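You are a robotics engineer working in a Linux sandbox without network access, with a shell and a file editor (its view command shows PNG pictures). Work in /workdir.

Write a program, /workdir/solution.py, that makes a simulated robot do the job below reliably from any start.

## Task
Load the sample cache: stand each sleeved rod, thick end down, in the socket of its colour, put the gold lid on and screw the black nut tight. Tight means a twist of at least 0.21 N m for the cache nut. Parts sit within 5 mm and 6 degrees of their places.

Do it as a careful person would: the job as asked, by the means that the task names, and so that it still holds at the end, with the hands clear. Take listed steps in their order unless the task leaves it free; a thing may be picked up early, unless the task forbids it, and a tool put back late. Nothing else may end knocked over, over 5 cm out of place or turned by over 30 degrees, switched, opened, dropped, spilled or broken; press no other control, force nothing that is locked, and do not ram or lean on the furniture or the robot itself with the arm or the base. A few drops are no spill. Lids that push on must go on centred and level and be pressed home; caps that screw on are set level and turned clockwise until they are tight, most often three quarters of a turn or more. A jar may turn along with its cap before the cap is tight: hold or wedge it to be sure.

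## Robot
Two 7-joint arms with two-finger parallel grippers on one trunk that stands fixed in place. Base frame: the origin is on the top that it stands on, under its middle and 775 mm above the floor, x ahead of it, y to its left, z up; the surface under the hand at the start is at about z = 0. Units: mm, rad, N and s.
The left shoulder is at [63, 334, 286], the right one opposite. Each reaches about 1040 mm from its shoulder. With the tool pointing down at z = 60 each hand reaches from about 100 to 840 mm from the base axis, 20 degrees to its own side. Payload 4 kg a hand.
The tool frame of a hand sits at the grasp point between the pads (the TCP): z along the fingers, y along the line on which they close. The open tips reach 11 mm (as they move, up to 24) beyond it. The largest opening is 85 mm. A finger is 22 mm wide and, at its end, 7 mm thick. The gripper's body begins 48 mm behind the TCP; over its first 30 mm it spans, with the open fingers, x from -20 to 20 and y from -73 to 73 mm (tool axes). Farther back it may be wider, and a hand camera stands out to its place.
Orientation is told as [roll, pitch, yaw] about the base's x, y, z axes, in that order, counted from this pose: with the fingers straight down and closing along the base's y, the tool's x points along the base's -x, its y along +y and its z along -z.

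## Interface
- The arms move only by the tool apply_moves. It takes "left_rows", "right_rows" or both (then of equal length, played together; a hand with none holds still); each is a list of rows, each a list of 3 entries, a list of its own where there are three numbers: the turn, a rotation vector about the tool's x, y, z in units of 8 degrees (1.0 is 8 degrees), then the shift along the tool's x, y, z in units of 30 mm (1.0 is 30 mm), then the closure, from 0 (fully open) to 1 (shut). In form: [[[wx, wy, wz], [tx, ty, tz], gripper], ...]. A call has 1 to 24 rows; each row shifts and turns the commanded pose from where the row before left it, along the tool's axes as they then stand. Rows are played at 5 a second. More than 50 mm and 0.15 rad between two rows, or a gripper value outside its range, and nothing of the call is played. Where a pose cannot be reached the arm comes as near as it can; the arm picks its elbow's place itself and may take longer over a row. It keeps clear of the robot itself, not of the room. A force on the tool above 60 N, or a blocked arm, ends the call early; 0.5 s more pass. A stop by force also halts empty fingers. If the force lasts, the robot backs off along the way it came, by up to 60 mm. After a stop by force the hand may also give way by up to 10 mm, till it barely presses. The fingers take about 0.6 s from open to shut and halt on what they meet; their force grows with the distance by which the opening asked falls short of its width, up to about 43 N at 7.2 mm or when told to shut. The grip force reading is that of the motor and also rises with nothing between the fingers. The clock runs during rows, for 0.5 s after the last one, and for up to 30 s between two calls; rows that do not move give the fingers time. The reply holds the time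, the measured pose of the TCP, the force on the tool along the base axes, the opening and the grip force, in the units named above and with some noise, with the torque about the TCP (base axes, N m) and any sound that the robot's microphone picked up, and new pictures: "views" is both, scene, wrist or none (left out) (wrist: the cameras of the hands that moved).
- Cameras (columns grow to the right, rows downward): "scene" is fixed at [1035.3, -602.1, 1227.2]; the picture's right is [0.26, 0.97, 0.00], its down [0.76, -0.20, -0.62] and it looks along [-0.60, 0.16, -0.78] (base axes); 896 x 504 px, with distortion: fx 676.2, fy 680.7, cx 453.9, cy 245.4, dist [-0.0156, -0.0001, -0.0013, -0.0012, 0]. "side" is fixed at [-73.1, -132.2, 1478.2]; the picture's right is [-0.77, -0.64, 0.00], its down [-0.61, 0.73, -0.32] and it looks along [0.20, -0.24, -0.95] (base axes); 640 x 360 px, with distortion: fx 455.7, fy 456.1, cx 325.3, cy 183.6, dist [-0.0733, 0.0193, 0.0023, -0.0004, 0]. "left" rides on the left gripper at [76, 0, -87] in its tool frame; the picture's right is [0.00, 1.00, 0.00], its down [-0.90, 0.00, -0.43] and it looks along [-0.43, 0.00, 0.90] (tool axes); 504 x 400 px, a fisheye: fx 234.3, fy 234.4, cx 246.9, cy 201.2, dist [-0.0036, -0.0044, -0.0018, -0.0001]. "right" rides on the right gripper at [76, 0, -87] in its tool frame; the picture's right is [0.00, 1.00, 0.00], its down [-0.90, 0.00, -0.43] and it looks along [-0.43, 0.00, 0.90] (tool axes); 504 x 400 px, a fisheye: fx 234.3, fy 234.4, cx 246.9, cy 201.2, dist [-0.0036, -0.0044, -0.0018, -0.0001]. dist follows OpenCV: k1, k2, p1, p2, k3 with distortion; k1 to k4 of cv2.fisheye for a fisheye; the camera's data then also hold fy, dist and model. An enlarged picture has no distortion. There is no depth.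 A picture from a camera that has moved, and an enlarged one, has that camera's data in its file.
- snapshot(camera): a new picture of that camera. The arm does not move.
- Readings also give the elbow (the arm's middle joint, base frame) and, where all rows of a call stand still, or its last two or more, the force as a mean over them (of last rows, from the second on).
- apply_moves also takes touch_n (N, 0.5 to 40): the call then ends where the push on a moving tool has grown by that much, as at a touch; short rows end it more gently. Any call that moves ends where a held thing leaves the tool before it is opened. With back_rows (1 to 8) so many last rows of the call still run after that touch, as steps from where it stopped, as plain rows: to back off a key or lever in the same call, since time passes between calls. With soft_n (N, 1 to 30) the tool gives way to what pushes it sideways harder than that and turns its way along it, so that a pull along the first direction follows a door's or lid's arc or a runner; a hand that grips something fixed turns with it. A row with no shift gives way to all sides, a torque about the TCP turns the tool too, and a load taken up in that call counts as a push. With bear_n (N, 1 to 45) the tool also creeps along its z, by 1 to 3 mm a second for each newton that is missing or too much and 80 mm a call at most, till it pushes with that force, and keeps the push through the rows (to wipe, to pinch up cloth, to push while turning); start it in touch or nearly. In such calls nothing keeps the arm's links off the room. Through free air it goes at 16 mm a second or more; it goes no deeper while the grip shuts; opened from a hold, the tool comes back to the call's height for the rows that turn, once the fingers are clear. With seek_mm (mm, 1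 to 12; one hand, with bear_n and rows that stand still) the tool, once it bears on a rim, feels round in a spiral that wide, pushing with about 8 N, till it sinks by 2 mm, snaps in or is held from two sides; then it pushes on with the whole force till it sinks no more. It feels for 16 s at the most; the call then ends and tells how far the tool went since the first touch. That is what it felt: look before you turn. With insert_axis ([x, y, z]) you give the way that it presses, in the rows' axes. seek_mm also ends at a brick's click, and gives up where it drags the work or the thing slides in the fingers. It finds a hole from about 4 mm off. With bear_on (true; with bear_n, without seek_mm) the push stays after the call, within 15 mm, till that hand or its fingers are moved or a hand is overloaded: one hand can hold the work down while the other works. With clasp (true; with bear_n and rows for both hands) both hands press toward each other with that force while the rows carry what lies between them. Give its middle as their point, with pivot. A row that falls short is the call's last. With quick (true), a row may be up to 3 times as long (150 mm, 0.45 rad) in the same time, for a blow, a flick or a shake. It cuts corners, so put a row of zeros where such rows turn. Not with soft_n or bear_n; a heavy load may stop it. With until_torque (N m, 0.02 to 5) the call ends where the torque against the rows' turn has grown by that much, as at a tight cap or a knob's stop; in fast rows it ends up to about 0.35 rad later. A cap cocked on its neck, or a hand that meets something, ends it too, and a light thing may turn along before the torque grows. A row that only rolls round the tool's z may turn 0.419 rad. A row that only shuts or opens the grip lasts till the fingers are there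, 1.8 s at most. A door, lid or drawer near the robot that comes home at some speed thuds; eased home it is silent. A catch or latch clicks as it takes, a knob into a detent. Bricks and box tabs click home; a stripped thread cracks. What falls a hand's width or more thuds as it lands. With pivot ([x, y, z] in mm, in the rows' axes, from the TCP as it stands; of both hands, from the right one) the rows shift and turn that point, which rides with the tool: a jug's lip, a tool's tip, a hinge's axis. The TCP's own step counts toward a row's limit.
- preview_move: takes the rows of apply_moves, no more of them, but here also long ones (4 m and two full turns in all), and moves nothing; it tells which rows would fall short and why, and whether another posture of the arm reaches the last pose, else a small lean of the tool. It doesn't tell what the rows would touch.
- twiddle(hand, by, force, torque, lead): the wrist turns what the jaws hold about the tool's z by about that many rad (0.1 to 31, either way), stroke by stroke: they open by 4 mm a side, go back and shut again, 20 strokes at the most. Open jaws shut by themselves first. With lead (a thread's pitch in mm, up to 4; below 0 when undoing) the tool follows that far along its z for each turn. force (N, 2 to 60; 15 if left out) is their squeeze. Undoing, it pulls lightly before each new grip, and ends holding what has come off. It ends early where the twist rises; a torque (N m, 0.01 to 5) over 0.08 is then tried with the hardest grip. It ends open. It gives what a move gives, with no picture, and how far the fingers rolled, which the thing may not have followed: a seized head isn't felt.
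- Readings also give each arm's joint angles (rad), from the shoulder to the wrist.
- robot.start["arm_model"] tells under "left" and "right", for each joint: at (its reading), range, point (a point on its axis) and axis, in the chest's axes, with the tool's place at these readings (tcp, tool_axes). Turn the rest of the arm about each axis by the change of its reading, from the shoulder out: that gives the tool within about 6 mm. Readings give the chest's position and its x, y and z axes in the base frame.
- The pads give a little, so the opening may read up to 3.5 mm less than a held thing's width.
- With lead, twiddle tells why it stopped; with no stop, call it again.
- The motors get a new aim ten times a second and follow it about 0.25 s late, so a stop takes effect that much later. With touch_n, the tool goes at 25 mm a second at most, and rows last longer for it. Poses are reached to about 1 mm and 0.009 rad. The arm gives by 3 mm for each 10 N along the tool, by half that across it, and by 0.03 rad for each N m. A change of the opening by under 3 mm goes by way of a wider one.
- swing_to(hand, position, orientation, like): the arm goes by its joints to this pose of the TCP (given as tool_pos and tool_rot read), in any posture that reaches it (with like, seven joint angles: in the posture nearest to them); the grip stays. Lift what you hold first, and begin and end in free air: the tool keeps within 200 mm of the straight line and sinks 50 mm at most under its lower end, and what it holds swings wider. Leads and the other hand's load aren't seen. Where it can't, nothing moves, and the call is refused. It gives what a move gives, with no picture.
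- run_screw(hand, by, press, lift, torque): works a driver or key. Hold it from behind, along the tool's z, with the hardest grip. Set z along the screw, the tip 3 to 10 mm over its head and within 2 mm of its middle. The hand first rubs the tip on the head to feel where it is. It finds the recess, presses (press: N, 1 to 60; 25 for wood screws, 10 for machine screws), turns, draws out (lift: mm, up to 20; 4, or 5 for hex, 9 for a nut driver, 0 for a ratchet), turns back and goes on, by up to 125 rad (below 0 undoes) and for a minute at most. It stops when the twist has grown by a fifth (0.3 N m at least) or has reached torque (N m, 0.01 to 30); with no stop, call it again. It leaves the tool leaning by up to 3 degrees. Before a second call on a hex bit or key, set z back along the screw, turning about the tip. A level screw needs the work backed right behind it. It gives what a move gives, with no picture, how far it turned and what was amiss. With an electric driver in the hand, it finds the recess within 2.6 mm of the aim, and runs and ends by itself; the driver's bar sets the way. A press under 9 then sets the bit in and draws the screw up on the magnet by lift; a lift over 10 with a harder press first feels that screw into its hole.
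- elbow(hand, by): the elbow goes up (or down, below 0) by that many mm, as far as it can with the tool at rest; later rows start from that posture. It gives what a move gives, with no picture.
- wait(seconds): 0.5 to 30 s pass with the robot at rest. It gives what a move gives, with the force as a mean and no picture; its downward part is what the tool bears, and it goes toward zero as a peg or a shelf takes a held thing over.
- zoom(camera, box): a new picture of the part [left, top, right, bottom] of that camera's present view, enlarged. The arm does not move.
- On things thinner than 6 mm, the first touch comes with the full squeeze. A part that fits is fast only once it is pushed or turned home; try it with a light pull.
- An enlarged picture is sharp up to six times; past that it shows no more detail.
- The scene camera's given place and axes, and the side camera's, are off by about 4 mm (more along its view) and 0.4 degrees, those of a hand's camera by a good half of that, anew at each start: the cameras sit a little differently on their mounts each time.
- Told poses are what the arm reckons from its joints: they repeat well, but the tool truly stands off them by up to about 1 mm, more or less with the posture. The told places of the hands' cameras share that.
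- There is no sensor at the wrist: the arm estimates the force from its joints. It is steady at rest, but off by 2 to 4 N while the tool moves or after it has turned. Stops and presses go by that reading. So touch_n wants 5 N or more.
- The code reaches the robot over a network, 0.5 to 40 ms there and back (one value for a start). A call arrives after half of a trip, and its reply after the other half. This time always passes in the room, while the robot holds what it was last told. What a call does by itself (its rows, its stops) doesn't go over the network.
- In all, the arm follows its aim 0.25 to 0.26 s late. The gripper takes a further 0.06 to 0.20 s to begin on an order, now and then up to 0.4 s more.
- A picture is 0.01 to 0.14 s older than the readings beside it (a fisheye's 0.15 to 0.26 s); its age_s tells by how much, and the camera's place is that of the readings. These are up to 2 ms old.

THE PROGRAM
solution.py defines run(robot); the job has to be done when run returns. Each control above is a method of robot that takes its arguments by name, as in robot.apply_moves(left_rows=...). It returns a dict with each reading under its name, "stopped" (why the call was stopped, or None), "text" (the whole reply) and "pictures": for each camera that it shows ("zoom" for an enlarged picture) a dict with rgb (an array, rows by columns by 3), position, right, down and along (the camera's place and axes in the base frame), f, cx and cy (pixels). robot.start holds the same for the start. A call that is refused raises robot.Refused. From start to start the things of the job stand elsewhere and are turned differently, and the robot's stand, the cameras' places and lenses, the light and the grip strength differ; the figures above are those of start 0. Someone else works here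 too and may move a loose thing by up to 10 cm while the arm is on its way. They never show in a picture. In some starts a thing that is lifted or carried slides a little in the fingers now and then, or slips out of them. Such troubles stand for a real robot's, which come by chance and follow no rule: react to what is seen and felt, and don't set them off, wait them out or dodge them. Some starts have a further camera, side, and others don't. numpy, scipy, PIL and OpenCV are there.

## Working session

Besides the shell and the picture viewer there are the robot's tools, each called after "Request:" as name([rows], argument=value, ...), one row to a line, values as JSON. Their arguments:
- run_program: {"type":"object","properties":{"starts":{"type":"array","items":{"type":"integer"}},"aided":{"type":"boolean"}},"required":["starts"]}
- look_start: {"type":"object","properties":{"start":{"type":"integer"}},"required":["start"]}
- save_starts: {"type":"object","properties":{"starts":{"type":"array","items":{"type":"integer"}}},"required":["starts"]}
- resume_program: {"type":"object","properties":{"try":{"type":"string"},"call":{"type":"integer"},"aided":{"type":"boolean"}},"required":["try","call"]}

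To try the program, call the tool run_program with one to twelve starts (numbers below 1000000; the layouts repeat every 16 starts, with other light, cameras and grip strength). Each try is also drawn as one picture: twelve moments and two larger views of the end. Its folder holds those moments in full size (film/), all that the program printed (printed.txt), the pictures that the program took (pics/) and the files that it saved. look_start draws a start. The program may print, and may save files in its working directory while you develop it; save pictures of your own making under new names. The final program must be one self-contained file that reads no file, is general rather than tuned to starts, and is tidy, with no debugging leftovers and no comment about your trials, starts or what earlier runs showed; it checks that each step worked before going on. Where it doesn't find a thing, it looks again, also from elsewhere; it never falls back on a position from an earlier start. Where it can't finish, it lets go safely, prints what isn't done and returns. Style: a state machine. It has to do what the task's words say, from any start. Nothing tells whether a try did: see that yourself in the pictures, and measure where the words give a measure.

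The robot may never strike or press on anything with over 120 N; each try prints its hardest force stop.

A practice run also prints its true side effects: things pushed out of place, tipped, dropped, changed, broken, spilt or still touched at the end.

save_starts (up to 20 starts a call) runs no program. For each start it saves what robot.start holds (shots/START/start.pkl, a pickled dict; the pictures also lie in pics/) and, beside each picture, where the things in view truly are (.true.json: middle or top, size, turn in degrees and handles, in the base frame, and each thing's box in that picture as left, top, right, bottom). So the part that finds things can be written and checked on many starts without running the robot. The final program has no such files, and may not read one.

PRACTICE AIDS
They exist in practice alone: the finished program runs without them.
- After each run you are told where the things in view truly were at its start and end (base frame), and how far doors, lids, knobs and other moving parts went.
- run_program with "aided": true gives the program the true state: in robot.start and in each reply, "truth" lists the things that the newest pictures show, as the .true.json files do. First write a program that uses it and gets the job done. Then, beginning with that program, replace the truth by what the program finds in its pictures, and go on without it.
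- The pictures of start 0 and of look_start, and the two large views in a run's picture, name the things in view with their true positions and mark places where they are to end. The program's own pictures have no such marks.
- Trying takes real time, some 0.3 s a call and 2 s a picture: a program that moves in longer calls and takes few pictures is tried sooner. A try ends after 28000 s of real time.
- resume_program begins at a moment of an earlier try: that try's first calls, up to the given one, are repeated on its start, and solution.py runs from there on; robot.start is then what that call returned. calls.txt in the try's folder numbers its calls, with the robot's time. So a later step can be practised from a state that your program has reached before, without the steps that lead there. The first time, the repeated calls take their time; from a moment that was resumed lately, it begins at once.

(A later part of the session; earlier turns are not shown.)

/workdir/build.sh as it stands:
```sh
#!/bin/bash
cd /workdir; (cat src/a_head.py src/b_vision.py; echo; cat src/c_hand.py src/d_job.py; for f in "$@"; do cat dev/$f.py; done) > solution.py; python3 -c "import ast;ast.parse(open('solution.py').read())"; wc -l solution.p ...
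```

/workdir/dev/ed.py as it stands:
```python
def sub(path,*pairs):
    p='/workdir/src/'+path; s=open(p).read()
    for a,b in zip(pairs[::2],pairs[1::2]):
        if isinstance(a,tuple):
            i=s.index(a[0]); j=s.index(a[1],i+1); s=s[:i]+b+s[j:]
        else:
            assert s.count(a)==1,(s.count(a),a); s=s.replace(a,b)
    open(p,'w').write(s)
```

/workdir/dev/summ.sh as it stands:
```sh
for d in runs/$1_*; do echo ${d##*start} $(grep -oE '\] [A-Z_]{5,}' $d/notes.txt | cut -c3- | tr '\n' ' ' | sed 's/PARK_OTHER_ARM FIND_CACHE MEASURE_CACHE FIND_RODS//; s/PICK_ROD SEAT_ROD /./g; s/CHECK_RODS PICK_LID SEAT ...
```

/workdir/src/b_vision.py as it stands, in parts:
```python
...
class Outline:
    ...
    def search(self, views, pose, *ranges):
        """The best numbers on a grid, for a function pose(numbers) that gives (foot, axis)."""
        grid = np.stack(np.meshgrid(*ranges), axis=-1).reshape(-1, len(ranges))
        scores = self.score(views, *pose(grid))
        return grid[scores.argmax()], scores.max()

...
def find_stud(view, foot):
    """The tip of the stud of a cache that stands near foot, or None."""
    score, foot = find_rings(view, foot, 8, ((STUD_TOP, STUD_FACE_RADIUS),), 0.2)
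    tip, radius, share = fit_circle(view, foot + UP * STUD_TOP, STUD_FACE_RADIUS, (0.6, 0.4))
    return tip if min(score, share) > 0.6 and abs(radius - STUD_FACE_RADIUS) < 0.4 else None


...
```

Request:
run_program(starts=[56,57,58,59,60,61,62,63,64,65,66,67])

```text
start 56: the program ran to its end; ended at 527 s after 223 calls; force stops 0; side effects: none; picture: runs/018_start56/film.png
truly, at the start (base frame, mm): sleeved rod middle [492.0, -178.0, 80.0], turned 155.0 degrees; sleeved rod middle [487.0, -238.0, 80.0], turned -155.0 degrees; sleeved rod middle [497.0, -118.0, 80.0], turned 105.0 degrees; sleeved rod middle [432.0, -173.0, 80.0], turned -45.0 degrees; sleeved rod middle [482.0, -297.0, 80.0], turned -105.0 degrees; sleeved rod middle [422.0, -292.0, 80.0], turned 55.0 degrees; cache lid middle [33.0, -708.0, 14.0], turned -76.0 degrees; cache nut middle [140.0, -735.0, 9.0], turned -40.0 degrees; soil tamper middle [240.0, -120.0, 68.0], turned -90.0 degrees; bench scale tare button middle [424.0, -685.0, 19.0], slid to -0.0 (shut 0.0, open 2.0); weighing cup middle [480.0, -460.0, 40.0], turned -90.0 degrees; bench scale middle [510.0, -630.0, 9.0], turned -90.0 degrees; rod rack middle [459.0, -205.0, 21.0], turned -95.0 degrees; soil cup middle [620.0, -450.0, 48.0], turned -90.0 degrees; soil scoop middle [610.0, -250.0, 21.0], turned -90.0 degrees; sample cache middle [85.0, -545.0, 98.0], turned -90.0 degrees
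truly, at the end (base frame, mm): sleeved rod middle [85.0, -585.0, 90.0], turned 46.0 degrees; sleeved rod middle [119.0, -565.0, 90.0], turned 163.0 degrees; sleeved rod middle [119.0, -525.0, 90.0], turned -71.0 degrees; sleeved rod middle [85.0, -505.0, 90.0], turned -158.0 degrees; sleeved rod middle [51.0, -525.0, 90.0], turned -139.0 degrees; sleeved rod middle [50.0, -565.0, 90.0], turned -101.0 degrees; cache lid middle [85.0, -546.0, 169.0], turned -60.0 degrees; cache nut middle [85.0, -545.0, 190.0], turned -77.0 degrees; sample cache middle [85.0, -545.0, 98.0], turned -90.0 degrees; tote lid middle [901.0, 292.0, 123.0], turned -84.0 degrees
truly, parts that move: bench scale tare button slides from 0 (shut) to 2 (open) mm: -0 at the start, -0 to -0 on the way, -0 at the end
The cache is loaded and shut.

start 57: the program ran to its end; ended at 488 s after 206 calls; force stops 0; side effects: none; picture: runs/018_start57/film.png
truly, at the start (base frame, mm): sleeved rod middle [457.0, -249.0, 80.0], turned 167.0 degrees; sleeved rod middle [464.0, -308.0, 80.0], turned -143.0 degrees; sleeved rod middle [450.0, -189.0, 80.0], turned 117.0 degrees; sleeved rod middle [398.0, -256.0, 80.0], turned -33.0 degrees; sleeved rod middle [471.0, -368.0, 80.0], turned -93.0 degrees; sleeved rod middle [411.0, -375.0, 80.0], turned 67.0 degrees; cache lid middle [-13.0, -829.0, 14.0], turned 78.0 degrees; cache nut middle [115.0, -786.0, 9.0], turned 37.0 degrees; weighing cup middle [480.0, -560.0, 40.0], turned -90.0 degrees; bench scale middle [510.0, -730.0, 9.0], turned -90.0 degrees; bench scale tare button middle [424.0, -785.0, 19.0], slid to -0.0 (shut 0.0, open 2.0); soil cup middle [620.0, -550.0, 48.0], turned -90.0 degrees; jar lid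 middle [758.0, -565.0, 89.0], turned -78.0 degrees; jar lid middle [750.0, -470.0, 89.0], turned -86.0 degrees; rod rack middle [431.0, -282.0, 21.0], turned -83.0 degrees; soil tamper middle [240.0, -220.0, 68.0], turned -90.0 degrees
truly, at the end (base frame, mm): sleeved rod middle [84.0, -685.0, 90.0], turned 65.0 degrees; sleeved rod middle [119.0, -665.0, 90.0], turned -177.0 degrees; sleeved rod middle [120.0, -625.0, 90.0], turned -53.0 degrees; sleeved rod middle [85.0, -605.0, 90.0], turned -136.0 degrees; sleeved rod middle [50.0, -625.0, 90.0], turned -118.0 degrees; sleeved rod middle [50.0, -665.0, 90.0], turned -76.0 degrees; cache lid middle [85.0, -646.0, 169.0], turned 112.0 degrees; cache nut middle [85.0, -645.0, 190.0], turned -4.0 degrees; sample cache middle [85.0, -645.0, 98.0], turned -90.0 degrees
truly, parts that move: bench scale tare button slides from 0 (shut) to 2 (open) mm: -0 at the start, -0 to -0 on the way, -0 at the end
The cache is loaded and shut.

start 58: the program ran to its end; ended at 526 s after 232 calls; force stops 0; side effects: none; picture: runs/018_start58/film.png
truly, at the start (base frame, mm): sleeved rod middle [484.0, -250.0, 80.0], turned 172.0 degrees; sleeved rod middle [496.0, -308.0, 80.0], turned -138.0 degrees; sleeved rod middle [472.0, -191.0, 80.0], turned 122.0 degrees; sleeved rod middle [425.0, -262.0, 80.0], turned -28.0 degrees; sleeved rod middle [508.0, -367.0, 80.0], turned -88.0 degrees; sleeved rod middle [449.0, -379.0, 80.0], turned 72.0 degrees; cache lid middle [29.0, -809.0, 14.0], turned 175.0 degrees; cache nut middle [151.0, -803.0, 9.0], turned 59.0 degrees; weighing cup middle [480.0, -560.0, 40.0], turned -90.0 degrees; soil cup middle [620.0, -550.0, 48.0], turned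 -90.0 degrees; bench scale middle [510.0, -730.0, 9.0], turned -90.0 degrees; bench scale tare button middle [424.0, -785.0, 19.0], slid to -0.0 (shut 0.0, open 2.0); rod rack middle [461.0, -285.0, 21.0], turned -78.0 degrees; jar lid middle [758.0, -565.0, 89.0], turned -78.0 degrees; jar lid middle [750.0, -280.0, 89.0], turned -102.0 degrees; jar lid middle [750.0, -470.0, 89.0], turned -86.0 degrees
truly, at the end (base frame, mm): sleeved rod middle [85.0, -685.0, 90.0], turned 71.0 degrees; sleeved rod middle [120.0, -665.0, 90.0], turned -168.0 degrees; sleeved rod middle [119.0, -625.0, 90.0], turned -47.0 degrees; sleeved rod middle [85.0, -605.0, 90.0], turned -129.0 degrees; sleeved rod middle [51.0, -624.0, 90.0], turned -113.0 degrees; sleeved rod middle [50.0, -665.0, 90.0], turned -71.0 degrees; cache lid middle [84.0, -645.0, 169.0], turned -154.0 degrees; cache nut middle [85.0, -645.0, 190.0], turned 12.0 degrees; sample cache middle [85.0, -645.0, 98.0], turned -90.0 degrees
truly, parts that move: bench scale tare button slides from 0 (shut) to 2 (open) mm: -0 at the start, -0 to -0 on the way, -0 at the end
SEAT_LID was interrupted: stopped in row 9 (right hand): the held thing left the tool; the commanded pose is now the measured one
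The lid is not in the fingers.
The cache is loaded and shut.

start 59: the program ran to its end; ended at 473 s after 198 calls; force stops 0; side effects: none; picture: runs/018_start59/film.png
truly, at the start (base frame, mm): sleeved rod middle [470.0, -330.0, 80.0], turned 167.0 degrees; sleeved rod middle [478.0, -390.0, 80.0], turned -143.0 degrees; sleeved rod middle [463.0, -271.0, 80.0], turned 117.0 degrees; sleeved rod middle [411.0, -338.0, 80.0], turned -33.0 degrees; sleeved rod middle [485.0, -449.0, 80.0], turned -93.0 degrees; sleeved rod middle [426.0, -457.0, 80.0], turned 67.0 degrees; cache lid middle [-13.0, -847.0, 14.0], turned 9.0 degrees; cache nut middle [146.0, -817.0, 9.0], turned -50.0 degrees; weighing cup middle [480.0, -560.0, 40.0], turned -90.0 degrees; rod rack middle [444.0, -364.0, 21.0], turned -83.0 degrees; soil cup middle [620.0, -550.0, 48.0], turned -90.0 degrees; soil scoop middle [610.0, -350.0, 21.0], turned -90.0 degrees; soil tamper middle [240.0, -220.0, 68.0], turned -90.0 degrees; bench scale middle [510.0, -730.0, 9.0], turned -90.0 degrees; jar lid middle [750.0, -470.0, 89.0], turned -86.0 degrees; bench scale tare button middle [424.0, -785.0, 19.0], slid to -0.0 (shut 0.0, open 2.0)
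truly, at the end (base frame, mm): sleeved rod middle [85.0, -685.0, 90.0], turned 79.0 degrees; sleeved rod middle [119.0, -665.0, 90.0], turned -165.0 degrees; sleeved rod middle [120.0, -625.0, 90.0], turned -34.0 degrees; sleeved rod middle [86.0, -605.0, 90.0], turned -122.0 degrees; sleeved rod middle [51.0, -625.0, 90.0], turned -109.0 degrees; sleeved rod middle [50.0, -665.0, 90.0], turned -64.0 degrees; cache lid middle [85.0, -645.0, 169.0], turned 38.0 degrees; cache nut middle [85.0, -645.0, 190.0], turned -96.0 degrees; sample cache middle [85.0, -645.0, 98.0], turned -90.0 degrees
truly, parts that move: bench scale tare button slides from 0 (shut) to 2 (open) mm: -0 at the start, -0 to -0 on the way, -0 at the end
The cache is loaded and shut.

start 60: the program ran to its end; ended at 484 s after 206 calls; force stops 0; side effects: none; picture: runs/018_start60/film.png
truly, at the start (base frame, mm): sleeved rod middle [495.0, -329.0, 80.0], turned 146.0 degrees; sleeved rod middle [481.0, -387.0, 80.0], turned -164.0 degrees; sleeved rod middle [510.0, -271.0, 80.0], turned 96.0 degrees; sleeved rod middle [437.0, -315.0, 80.0], turned -54.0 degrees; sleeved rod middle [467.0, -446.0, 80.0], turned -114.0 degrees; sleeved rod middle [408.0, -431.0, 80.0], turned 46.0 degrees; cache lid middle [2.0, -797.0, 14.0], turned -8.0 degrees; cache nut middle [148.0, -792.0, 9.0], turned -44.0 degrees; weighing cup middle [480.0, -560.0, 40.0], turned -90.0 degrees; soil cup middle [620.0, -550.0, 48.0], turned -90.0 degrees; jar lid middle [750.0, -470.0, 89.0], turned -86.0 degrees; rod rack middle [459.0, -351.0, 21.0], turned -104.0 degrees; jar lid middle [758.0, -565.0, 89.0], turned -78.0 degrees; soil tamper middle [240.0, -220.0, 68.0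], turned -90.0 degrees; bench scale middle [510.0, -730.0, 9.0], turned -90.0 degrees; soil scoop middle [610.0, -350.0, 21.0], turned -90.0 degrees
truly, at the end (base frame, mm): sleeved rod middle [84.0, -684.0, 90.0], turned 58.0 degrees; sleeved rod middle [119.0, -665.0, 90.0], turned 173.0 degrees; sleeved rod middle [120.0, -625.0, 90.0], turned -63.0 degrees; sleeved rod middle [86.0, -605.0, 90.0], turned -150.0 degrees; sleeved rod middle [51.0, -625.0, 90.0], turned -129.0 degrees; sleeved rod middle [50.0, -664.0, 90.0], turned -89.0 degrees; cache lid middle [86.0, -645.0, 169.0], turned 26.0 degrees; cache nut middle [85.0, -645.0, 190.0], turned -94.0 degrees; sample cache middle [85.0, -645.0, 98.0], turned -91.0 degrees
truly, parts that move: bench scale tare button slides from 0 (shut) to 2 (open) mm: -0 at the start, -0 to -0 on the way, -0 at the end
The cache is loaded and shut.

start 61: the program ran to its end; ended at 487 s after 206 calls; force stops 0; side effects: none; picture: runs/018_start61/film.png
truly, at the start (base frame, mm): sleeved rod middle [448.0, -291.0, 80.0], turned -178.0 degrees; sleeved rod middle [471.0, -346.0, 80.0], turned -128.0 degrees; sleeved rod middle [426.0, -235.0, 80.0], turned 132.0 degrees; sleeved rod middle [392.0, -313.0, 80.0], turned -18.0 degrees; sleeved rod middle [493.0, -402.0, 80.0], turned -78.0 degrees; sleeved rod middle [437.0, -425.0, 80.0], turned 82.0 degrees; cache lid middle [19.0, -800.0, 14.0], turned -109.0 degrees; cache nut middle [159.0, -801.0, 9.0], turned 157.0 degrees; weighing cup middle [480.0, -560.0, 40.0], turned -90.0 degrees; rod rack middle [432.0, -330.0, 21.0], turned -68.0 degrees; soil tamper middle [240.0, -220.0, 68.0], turned -90.0 degrees; soil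 cup middle [620.0, -550.0, 48.0], turned -90.0 degrees; soil scoop middle [610.0, -350.0, 21.0], turned -90.0 degrees; jar lid middle [750.0, -470.0, 89.0], turned -86.0 degrees; bench scale middle [510.0, -730.0, 9.0], turned -90.0 degrees; jar lid middle [758.0, -375.0, 89.0], turned -94.0 degrees
truly, at the end (base frame, mm): sleeved rod middle [85.0, -685.0, 90.0], turned 86.0 degrees; sleeved rod middle [119.0, -665.0, 90.0], turned -150.0 degrees; sleeved rod middle [120.0, -625.0, 90.0], turned -32.0 degrees; sleeved rod middle [85.0, -605.0, 90.0], turned -115.0 degrees; sleeved rod middle [51.0, -625.0, 90.0], turned -97.0 degrees; sleeved rod middle [50.0, -664.0, 90.0], turned -52.0 degrees; cache lid middle [85.0, -644.0, 169.0], turned -81.0 degrees; cache nut middle [85.0, -645.0, 190.0], turned 109.0 degrees; sample cache middle [85.0, -645.0, 98.0], turned -90.0 degrees
truly, parts that move: bench scale tare button slides from 0 (shut) to 2 (open) mm: -0 at the start, -0 to -0 on the way, -0 at the end
The cache is loaded and shut.

start 62: the program ran to its end; ended at 489 s after 208 calls; force stops 0; side effects: none; picture: runs/018_start62/film.png
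truly, at the start (base frame, mm): sleeved rod middle [500.0, -337.0, 80.0], turned 151.0 degrees; sleeved rod middle [491.0, -396.0, 80.0], turned -159.0 degrees; sleeved rod middle [510.0, -278.0, 80.0], turned 101.0 degrees; sleeved rod middle [441.0, -327.0, 80.0], turned -49.0 degrees; sleeved rod middle [482.0, -455.0, 80.0], turned -109.0 degrees; sleeved rod middle [422.0, -446.0, 80.0], turned 51.0 degrees; cache lid middle [10.0, -835.0, 14.0], turned -49.0 degrees; cache nut middle [158.0, -773.0, 9.0], turned 39.0 degrees; weighing cup middle [480.0, -560.0, 40.0], turned -90.0 degrees; soil tamper middle [240.0, -220.0, 68.0], turned -90.0 degrees; bench scale tare button middle [424.0, -785.0, 19.0], slid to -0.0 (shut 0.0, open 2.0); soil cup middle [620.0, -550.0, 48.0], turned -90.0 degrees; bench scale middle [510.0, -730.0, 9.0], turned -90.0 degrees; rod rack middle [466.0, -362.0, 21.0], turned -99.0 degrees; jar lid middle [750.0, -280.0, 89.0], turned -102.0 degrees; soil scoop middle [610.0, -350.0, 21.0], turned -90.0 degrees
truly, at the end (base frame, mm): sleeved rod middle [85.0, -686.0, 90.0], turned 62.0 degrees; sleeved rod middle [119.0, -665.0, 90.0], turned 180.0 degrees; sleeved rod middle [119.0, -625.0, 90.0], turned -54.0 degrees; sleeved rod middle [84.0, -605.0, 90.0], turned -137.0 degrees; sleeved rod middle [50.0, -625.0, 90.0], turned -123.0 degrees; sleeved rod middle [50.0, -665.0, 90.0], turned -84.0 degrees; cache lid middle [86.0, -646.0, 169.0], turned -18.0 degrees; cache nut middle [85.0, -645.0, 190.0], turned -16.0 degrees; sample cache middle [85.0, -645.0, 98.0], turned -90.0 degrees
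truly, parts that move: bench scale tare button slides from 0 (shut) to 2 (open) mm: -0 at the start, -0 to -0 on the way, -0 at the end
The cache is loaded and shut.

start 63: the program ran to its end; ended at 496 s after 213 calls; force stops 0; side effects: none; picture: runs/018_start63/film.png
truly, at the start (base frame, mm): sleeved rod middle [438.0, -222.0, 80.0], turned 178.0 degrees; sleeved rod middle [457.0, -279.0, 80.0], turned -132.0 degrees; sleeved rod middle [419.0, -165.0, 80.0], turned 128.0 degrees; sleeved rod middle [381.0, -241.0, 80.0], turned -22.0 degrees; sleeved rod middle [476.0, -336.0, 80.0], turned -82.0 degrees; sleeved rod middle [419.0, -355.0, 80.0], turned 78.0 degrees; cache lid middle [3.0, -835.0, 14.0], turned 159.0 degrees; cache nut middle [144.0, -783.0, 9.0], turned 55.0 degrees; weighing cup middle [480.0, -560.0, 40.0], turned -90.0 degrees; soil cup middle [620.0, -550.0, 48.0], turned -90.0 degrees; rod rack middle [419.0, -260.0, 21.0], turned -72.0 degrees; soil scoop middle [610.0, -350.0, 21.0], turned -90.0 degrees; jar lid middle [750.0, -470.0, 89.0], turned -86.0 degrees; soil tamper middle [240.0, -220.0, 68.0], turned -90.0 degrees; bench scale middle [510.0, -730.0, 9.0], turned -90.0 degrees; jar lid middle [758.0, -565.0, 89.0], turned -78.0 degrees
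truly, at the end (base frame, mm): sleeved rod middle [84.0, -685.0, 90.0], turned 72.0 degrees; sleeved rod middle [120.0, -665.0, 90.0], turned -169.0 degrees; sleeved rod middle [119.0, -626.0, 90.0], turned -46.0 degrees; sleeved rod middle [85.0, -605.0, 90.0], turned -127.0 degrees; sleeved rod middle [50.0, -625.0, 90.0], turned -111.0 degrees; sleeved rod middle [50.0, -665.0, 90.0], turned -68.0 degrees; cache lid middle [85.0, -645.0, 169.0], turned -173.0 degrees; cache nut middle [85.0, -645.0, 190.0], turned 15.0 degrees; sample cache middle [85.0, -645.0, 98.0], turned -90.0 degrees
truly, parts that move: bench scale tare button slides from 0 (shut) to 2 (open) mm: -0 at the start, -0 to -0 on the way, -0 at the end
The cache is loaded and shut.

start 64: the program ran to its end; ended at 487 s after 207 calls; force stops 0; side effects: none; picture: runs/018_start64/film.png
truly, at the start (base frame, mm): sleeved rod middle [460.0, -321.0, 80.0], turned 166.0 degrees; sleeved rod middle [466.0, -380.0, 80.0], turned -144.0 degrees; sleeved rod middle [454.0, -261.0, 80.0], turned 116.0 degrees; sleeved rod middle [400.0, -327.0, 80.0], turned -34.0 degrees; sleeved rod middle [472.0, -440.0, 80.0], turned -94.0 degrees; sleeved rod middle [413.0, -446.0, 80.0], turned 66.0 degrees; cache lid middle [20.0, -835.0, 14.0], turned -84.0 degrees; cache nut middle [122.0, -803.0, 9.0], turned 122.0 degrees; weighing cup middle [480.0, -560.0, 40.0], turned -90.0 degrees; bench scale middle [510.0, -730.0, 9.0], turned -90.0 degrees; bench scale tare button middle [424.0, -785.0, 19.0], slid to -0.0 (shut 0.0, open 2.0); soil cup middle [620.0, -550.0, 48.0], turned -90.0 degrees; rod rack middle [433.0, -354.0, 21.0], turned -84.0 degrees; jar lid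 middle [758.0, -565.0, 89.0], turned -78.0 degrees; jar lid middle [750.0, -470.0, 89.0], turned -86.0 degrees; sample jar middle [758.0, -565.0, 47.0], turned -78.0 degrees
truly, at the end (base frame, mm): sleeved rod middle [85.0, -685.0, 90.0], turned 77.0 degrees; sleeved rod middle [119.0, -665.0, 90.0], turned -167.0 degrees; sleeved rod middle [119.0, -625.0, 90.0], turned -44.0 degrees; sleeved rod middle [85.0, -605.0, 90.0], turned -121.0 degrees; sleeved rod middle [51.0, -625.0, 90.0], turned -109.0 degrees; sleeved rod middle [50.0, -665.0, 90.0], turned -68.0 degrees; cache lid middle [85.0, -644.0, 169.0], turned -63.0 degrees; cache nut middle [85.0, -645.0, 190.0], turned 84.0 degrees; sample cache middle [85.0, -645.0, 98.0], turned -90.0 degrees
truly, parts that move: bench scale tare button slides from 0 (shut) to 2 (open) mm: -0 at the start, -0 to -0 on the way, -0 at the end
The cache is loaded and shut.

start 65: the program ran to its end; ended at 485 s after 205 calls; force stops 0; side effects: none; picture: runs/018_start65/film.png
truly, at the start (base frame, mm): sleeved rod middle [496.0, -257.0, 80.0], turned 143.0 degrees; sleeved rod middle [478.0, -315.0, 80.0], turned -167.0 degrees; sleeved rod middle [513.0, -200.0, 80.0], turned 93.0 degrees; sleeved rod middle [438.0, -240.0, 80.0], turned -57.0 degrees; sleeved rod middle [461.0, -372.0, 80.0], turned -117.0 degrees; sleeved rod middle [404.0, -355.0, 80.0], turned 43.0 degrees; cache lid middle [34.0, -836.0, 14.0], turned 104.0 degrees; cache nut middle [148.0, -756.0, 9.0], turned -169.0 degrees; weighing cup middle [480.0, -560.0, 40.0], turned -90.0 degrees; soil cup middle [620.0, -550.0, 48.0], turned -90.0 degrees; jar lid middle [750.0, -470.0, 89.0], turned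 -86.0 degrees; jar lid middle [758.0, -565.0, 89.0], turned -78.0 degrees; bench scale middle [510.0, -730.0, 9.0], turned -90.0 degrees; soil scoop middle [610.0, -350.0, 21.0], turned -90.0 degrees; rod rack middle [458.0, -277.0, 21.0], turned -107.0 degrees; jar lid middle [758.0, -375.0, 89.0], turned -94.0 degrees
truly, at the end (base frame, mm): sleeved rod middle [85.0, -684.0, 90.0], turned 43.0 degrees; sleeved rod middle [119.0, -665.0, 90.0], turned 161.0 degrees; sleeved rod middle [120.0, -625.0, 90.0], turned -73.0 degrees; sleeved rod middle [86.0, -604.0, 90.0], turned -160.0 degrees; sleeved rod middle [50.0, -624.0, 90.0], turned -141.0 degrees; sleeved rod middle [50.0, -664.0, 90.0], turned -103.0 degrees; cache lid middle [85.0, -645.0, 169.0], turned 116.0 degrees; cache nut middle [85.0, -645.0, 190.0], turned 135.0 degrees; sample cache middle [85.0, -645.0, 98.0], turned -90.0 degrees
truly, parts that move: bench scale tare button slides from 0 (shut) to 2 (open) mm: -0 at the start, -0 to -0 on the way, -0 at the end
The cache is loaded and shut.

start 66: the program ran to its end; ended at 486 s after 210 calls; force stops 0; side effects: none; picture: runs/018_start66/film.png
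truly, at the start (base frame, mm): sleeved rod middle [501.0, -301.0, 80.0], turned 156.0 degrees; sleeved rod middle [497.0, -360.0, 80.0], turned -154.0 degrees; sleeved rod middle [505.0, -241.0, 80.0], turned 106.0 degrees; sleeved rod middle [441.0, -297.0, 80.0], turned -44.0 degrees; sleeved rod middle [493.0, -420.0, 80.0], turned -104.0 degrees; sleeved rod middle [433.0, -417.0, 80.0], turned 56.0 degrees; cache lid middle [36.0, -797.0, 14.0], turned -99.0 degrees; cache nut middle [144.0, -781.0, 9.0], turned -123.0 degrees; weighing cup middle [480.0, -560.0, 40.0], turned -90.0 degrees; soil cup middle [620.0, -550.0, 48.0], turned -90.0 degrees; rod rack middle [469.0, -329.0, 21.0], turned -94.0 degrees; bench scale middle [510.0, -730.0, 9.0], turned -90.0 degrees; bench scale tare button middle [424.0, -785.0, 19.0], slid to -0.0 (shut 0.0, open 2.0); soil scoop middle [610.0, -350.0, 21.0], turned -90.0 degrees; jar lid middle [750.0, -470.0, 89.0], turned -86.0 degrees; soil tamper middle [240.0, -220.0, 68.0], turned -90.0 degrees
truly, at the end (base frame, mm): sleeved rod middle [85.0, -685.0, 90.0], turned 62.0 degrees; sleeved rod middle [120.0, -665.0, 90.0], turned -180.0 degrees; sleeved rod middle [120.0, -625.0, 90.0], turned -55.0 degrees; sleeved rod middle [85.0, -605.0, 90.0], turned -139.0 degrees; sleeved rod middle [50.0, -624.0, 90.0], turned -122.0 degrees; sleeved rod middle [51.0, -665.0, 90.0], turned -80.0 degrees; cache lid middle [85.0, -645.0, 169.0], turned -77.0 degrees; cache nut middle [85.0, -645.0, 190.0], turned -169.0 degrees; sample cache middle [85.0, -645.0, 98.0], turned -90.0 degrees
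truly, parts that move: bench scale tare button slides from 0 (shut) to 2 (open) mm: -0 at the start, -0 to -0 on the way, -0 at the end
The cache is loaded and shut.

start 67: the program ran to its end; ended at 497 s after 209 calls; force stops 0; side effects: none; picture: runs/018_start67/film.png
truly, at the start (base frame, mm): sleeved rod middle [423.0, -219.0, 80.0], turned -178.0 degrees; sleeved rod middle [445.0, -275.0, 80.0], turned -128.0 degrees; sleeved rod middle [400.0, -164.0, 80.0], turned 132.0 degrees; sleeved rod middle [367.0, -242.0, 80.0], turned -18.0 degrees; sleeved rod middle [468.0, -330.0, 80.0], turned -78.0 degrees; sleeved rod middle [412.0, -353.0, 80.0], turned 82.0 degrees; cache lid middle [-15.0, -835.0, 14.0], turned -145.0 degrees; cache nut middle [117.0, -809.0, 9.0], turned 169.0 degrees; weighing cup middle [480.0, -560.0, 40.0], turned -90.0 degrees; soil cup middle [620.0, -550.0, 48.0], turned -90.0 degrees; bench scale middle [510.0, -730.0, 9.0], turned -90.0 degrees; jar lid middle [758.0, -565.0, 89.0], turned -78.0 degrees; jar lid middle [750.0, -470.0, 89.0], turned -86.0 degrees; bench scale tare button middle [424.0, -785.0, 19.0], slid to -0.0 (shut 0.0, open 2.0); sample jar middle [758.0, -565.0, 47.0], turned -78.0 degrees; sample jar middle [750.0, -470.0, 47.0], turned -86.0 degrees
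truly, at the end (base frame, mm): sleeved rod middle [85.0, -684.0, 90.0], turned 77.0 degrees; sleeved rod middle [120.0, -665.0, 90.0], turned -166.0 degrees; sleeved rod middle [120.0, -625.0, 90.0], turned -50.0 degrees; sleeved rod middle [86.0, -605.0, 90.0], turned -124.0 degrees; sleeved rod middle [50.0, -624.0, 90.0], turned -109.0 degrees; sleeved rod middle [51.0, -664.0, 90.0], turned -65.0 degrees; cache lid middle [85.0, -645.0, 169.0], turned -109.0 degrees; cache nut middle [85.0, -645.0, 190.0], turned 133.0 degrees; sample cache middle [85.0, -645.0, 98.0], turned -90.0 degrees
truly, parts that move: bench scale tare button slides from 0 (shut) to 2 (open) mm: -0 at the start, -0 to -0 on the way, -0 at the end
The cache is loaded and shut.
```

```bash
cd /workdir && sed -i 's/CHECK_RODS PICK_LID SEAT_LID\/L/CHECK_RODS PICK_LID SEAT_LID CHECK_STUD\/L/; s/START_NUT TIGHTEN_NUT/START_NUT CHECK_STUD TIGHTEN_NUT/' dev/summ.sh; bash dev/summ.sh 018; grep -B5 -A12 "left the tool" runs/018_start58/notes.txt | cut -c1-200; grep -E "wrench|>" runs/018_start60/notes.txt | cut -c1-200; python3 - <<'E'
import re,glob,numpy as np
Q=[]
for f in glob.glob('/workdir/runs/018_*/trace.txt'):
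    q=np.array([eval(m) for m in re.findall(r' q (\[.*?\])',open(f).read())]); Q.append((f[-20:-10],q.min(0),q.max(0)))
print(np.min([q[1] for q in Q],0),np.max([q[2] for q in Q],0))
S=[]
for f in glob.glob('/workdir/runs/01[348]_*/notes.txt'):
    L=open(f).read().split('\n')
    for p,a,b in zip(L,L[1:],L[2:]):
        if 'find_stud' in b: S.append((float(re.search(r'\(([-\d.]+),',a)[1]),f[14:25],p.split()[2],'None' in b))
print(sorted(S)[:14],len(S))
E
```

```text
56 ......L N | lows 9 seek 1 | 154.42 188.98 189.51 181.34 | 37.9 TTF 3
57 ......L N | lows 8 seek 0 | 154.24 189.72 190.15 181.82 | 37.6 TTT 4 5
58 ......CHECK_RODS PICK_LID SEAT_LID BACK_OFF CHECK_STUD PICK_LID SEAT_LID CHECK_STUD N | lows 8 seek 0 | 150.8 155.39 190.05 190.17 182.67 | 38.1 TTF 4
59 ......L N | lows 8 seek 0 | 155.57 189.68 189.74 183.1 | 37.6 TTF 4
60 ......L N | lows 8 seek 0 | 154.9 189.05 189.05 181.54 | 37.6 TTF 3
61 ......L N | lows 8 seek 0 | 155.58 190.13 190.27 182.44 | 38.1 TTT 3 4
62 ......L N | lows 8 seek 0 | 153.77 189.18 189.08 181.99 | 38.1 TTF 3
63 ......L N | lows 8 seek 0 | 155.59 189.75 189.92 182.7 | 38.1 TTT 3 3
64 ......L N | lows 8 seek 0 | 155.28 189.4 188.71 181.43 | 37.6 TTT 3 7
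65 ......L N | lows 8 seek 0 | 154.01 189.69 189.65 182.33 | 38.1 TTT 9 4
66 ......L N | lows 8 seek 0 | 155.51 189.68 190.36 182.03 | 38.1 TTF 3
67 ......L N | lows 8 seek 0 | 155.92 189.83 189.01 182.35 | 38.1 TTT 4 4
[150 227s]     find_rings (0.91, [  29.15 -809.18    0.  ])
[153 238s]     lower False [  29.4 -810.    69.1]
[155 238s]     fit_upright (0.84, [  28.65 -809.28    0.  ])
[160 245s]     lower False [  28.6 -809.1   36.5]
[161 246s] SEAT_LID 
[162 248s]    > apply_moves  [37.6, -772.3, 260.1] [-0.42, -0.29, -0.06] 0.0 heard: thud / stopped in row 9 (right hand): the held thing left the tool; the commanded pose is now the measured one
[162 248s] BACK_OFF 
[164 251s] CHECK_STUD 
[166 253s]     fit_upright (0.03, [  85.23 -644.84  150.8 ])
[166 253s]     height_on_stud None
[166 253s] PICK_LID 
[171 259s]     find_rings (0.91, [  29.75 -808.58    0.  ])
[174 269s]     lower False [  30.  -808.6   68.6]
[176 270s]     fit_upright (0.82, [  29.43 -808.33    0.  ])
[181 277s]     lower False [  29.8 -808.6   36.1]
[182 278s] SEAT_LID 
[184 281s]     find_rings (0.99, [  84.83 -645.27    0.  ])
[184 281s]     find_stud [  84.8  -645.22  195.  ]
[196 355s]    > twiddle  [85.3, -644.9, 212.2] [0.48, 1.24, -0.42] 46.9 fingers rolled: 15.359 / strokes: 6
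[197 417s]    > twiddle  [85.3, -644.9, 209.6] [0.75, 1.23, -0.73] 46.9 fingers rolled: 13.963 / strokes: 5
[198 470s]    > twiddle  [85.8, -644.6, 209.5] [0.3, 0.83, -0.48] 46.0 fingers rolled: 8.308 / strokes: 5 / stopped: the twist at the wrist rose to the torque asked for
[200 472s]    > apply_moves  [85.8, -644.6, 209.5] [-0.09, -0.09, 0.04] 30.8 stopped in row 3 (right hand): the torque grew by the amount asked; the commanded pose is now the measured one
[200 472s]     wrench True
[202 476s]    > apply_moves  [85.7, -644.6, 209.5] [-0.02, 0.03, 0.33] 30.8 
[202 476s]     wrench False
[-1.723 -0.586 -0.595  1.133 -0.831  0.449 -3.065] [0.81  0.927 2.039 2.522 0.602 1.665 1.848]
[(0.66, '013_start37', 'find_cache', False), (0.66, '014_start52', 'find_cache', False), (0.66, '018_start64', 'find_cache', False), (0.67, '014_start49', 'find_cache', False), (0.68, '013_start40', 'find_cache', False), (0.69, '013_start34', 'find_cache', False), (0.69, '013_start40', 'find_cache', False), (0.7, '013_start33', 'find_cache', False), (0.7, '013_start35', 'find_cache', False), (0.7, '013_start38', 'find_cache', False), (0.7, '018_start62', 'find_cache', False), (0.71, '014_start47', 'find_cache', False), (0.71, '014_start48', 'find_cache', False), (0.71, '018_start56', 'find_cache', False)] 468
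```

```bash
cd /workdir/dev && python3 - <<'E'
from ed import sub
sub('b_vision.py','return tip if min(score, share) > 0.6 and','return tip if score > 0.5 and share > 0.6 and')
E
cd /workdir && ./build.sh spy
```

```text
1160 solution.py
```

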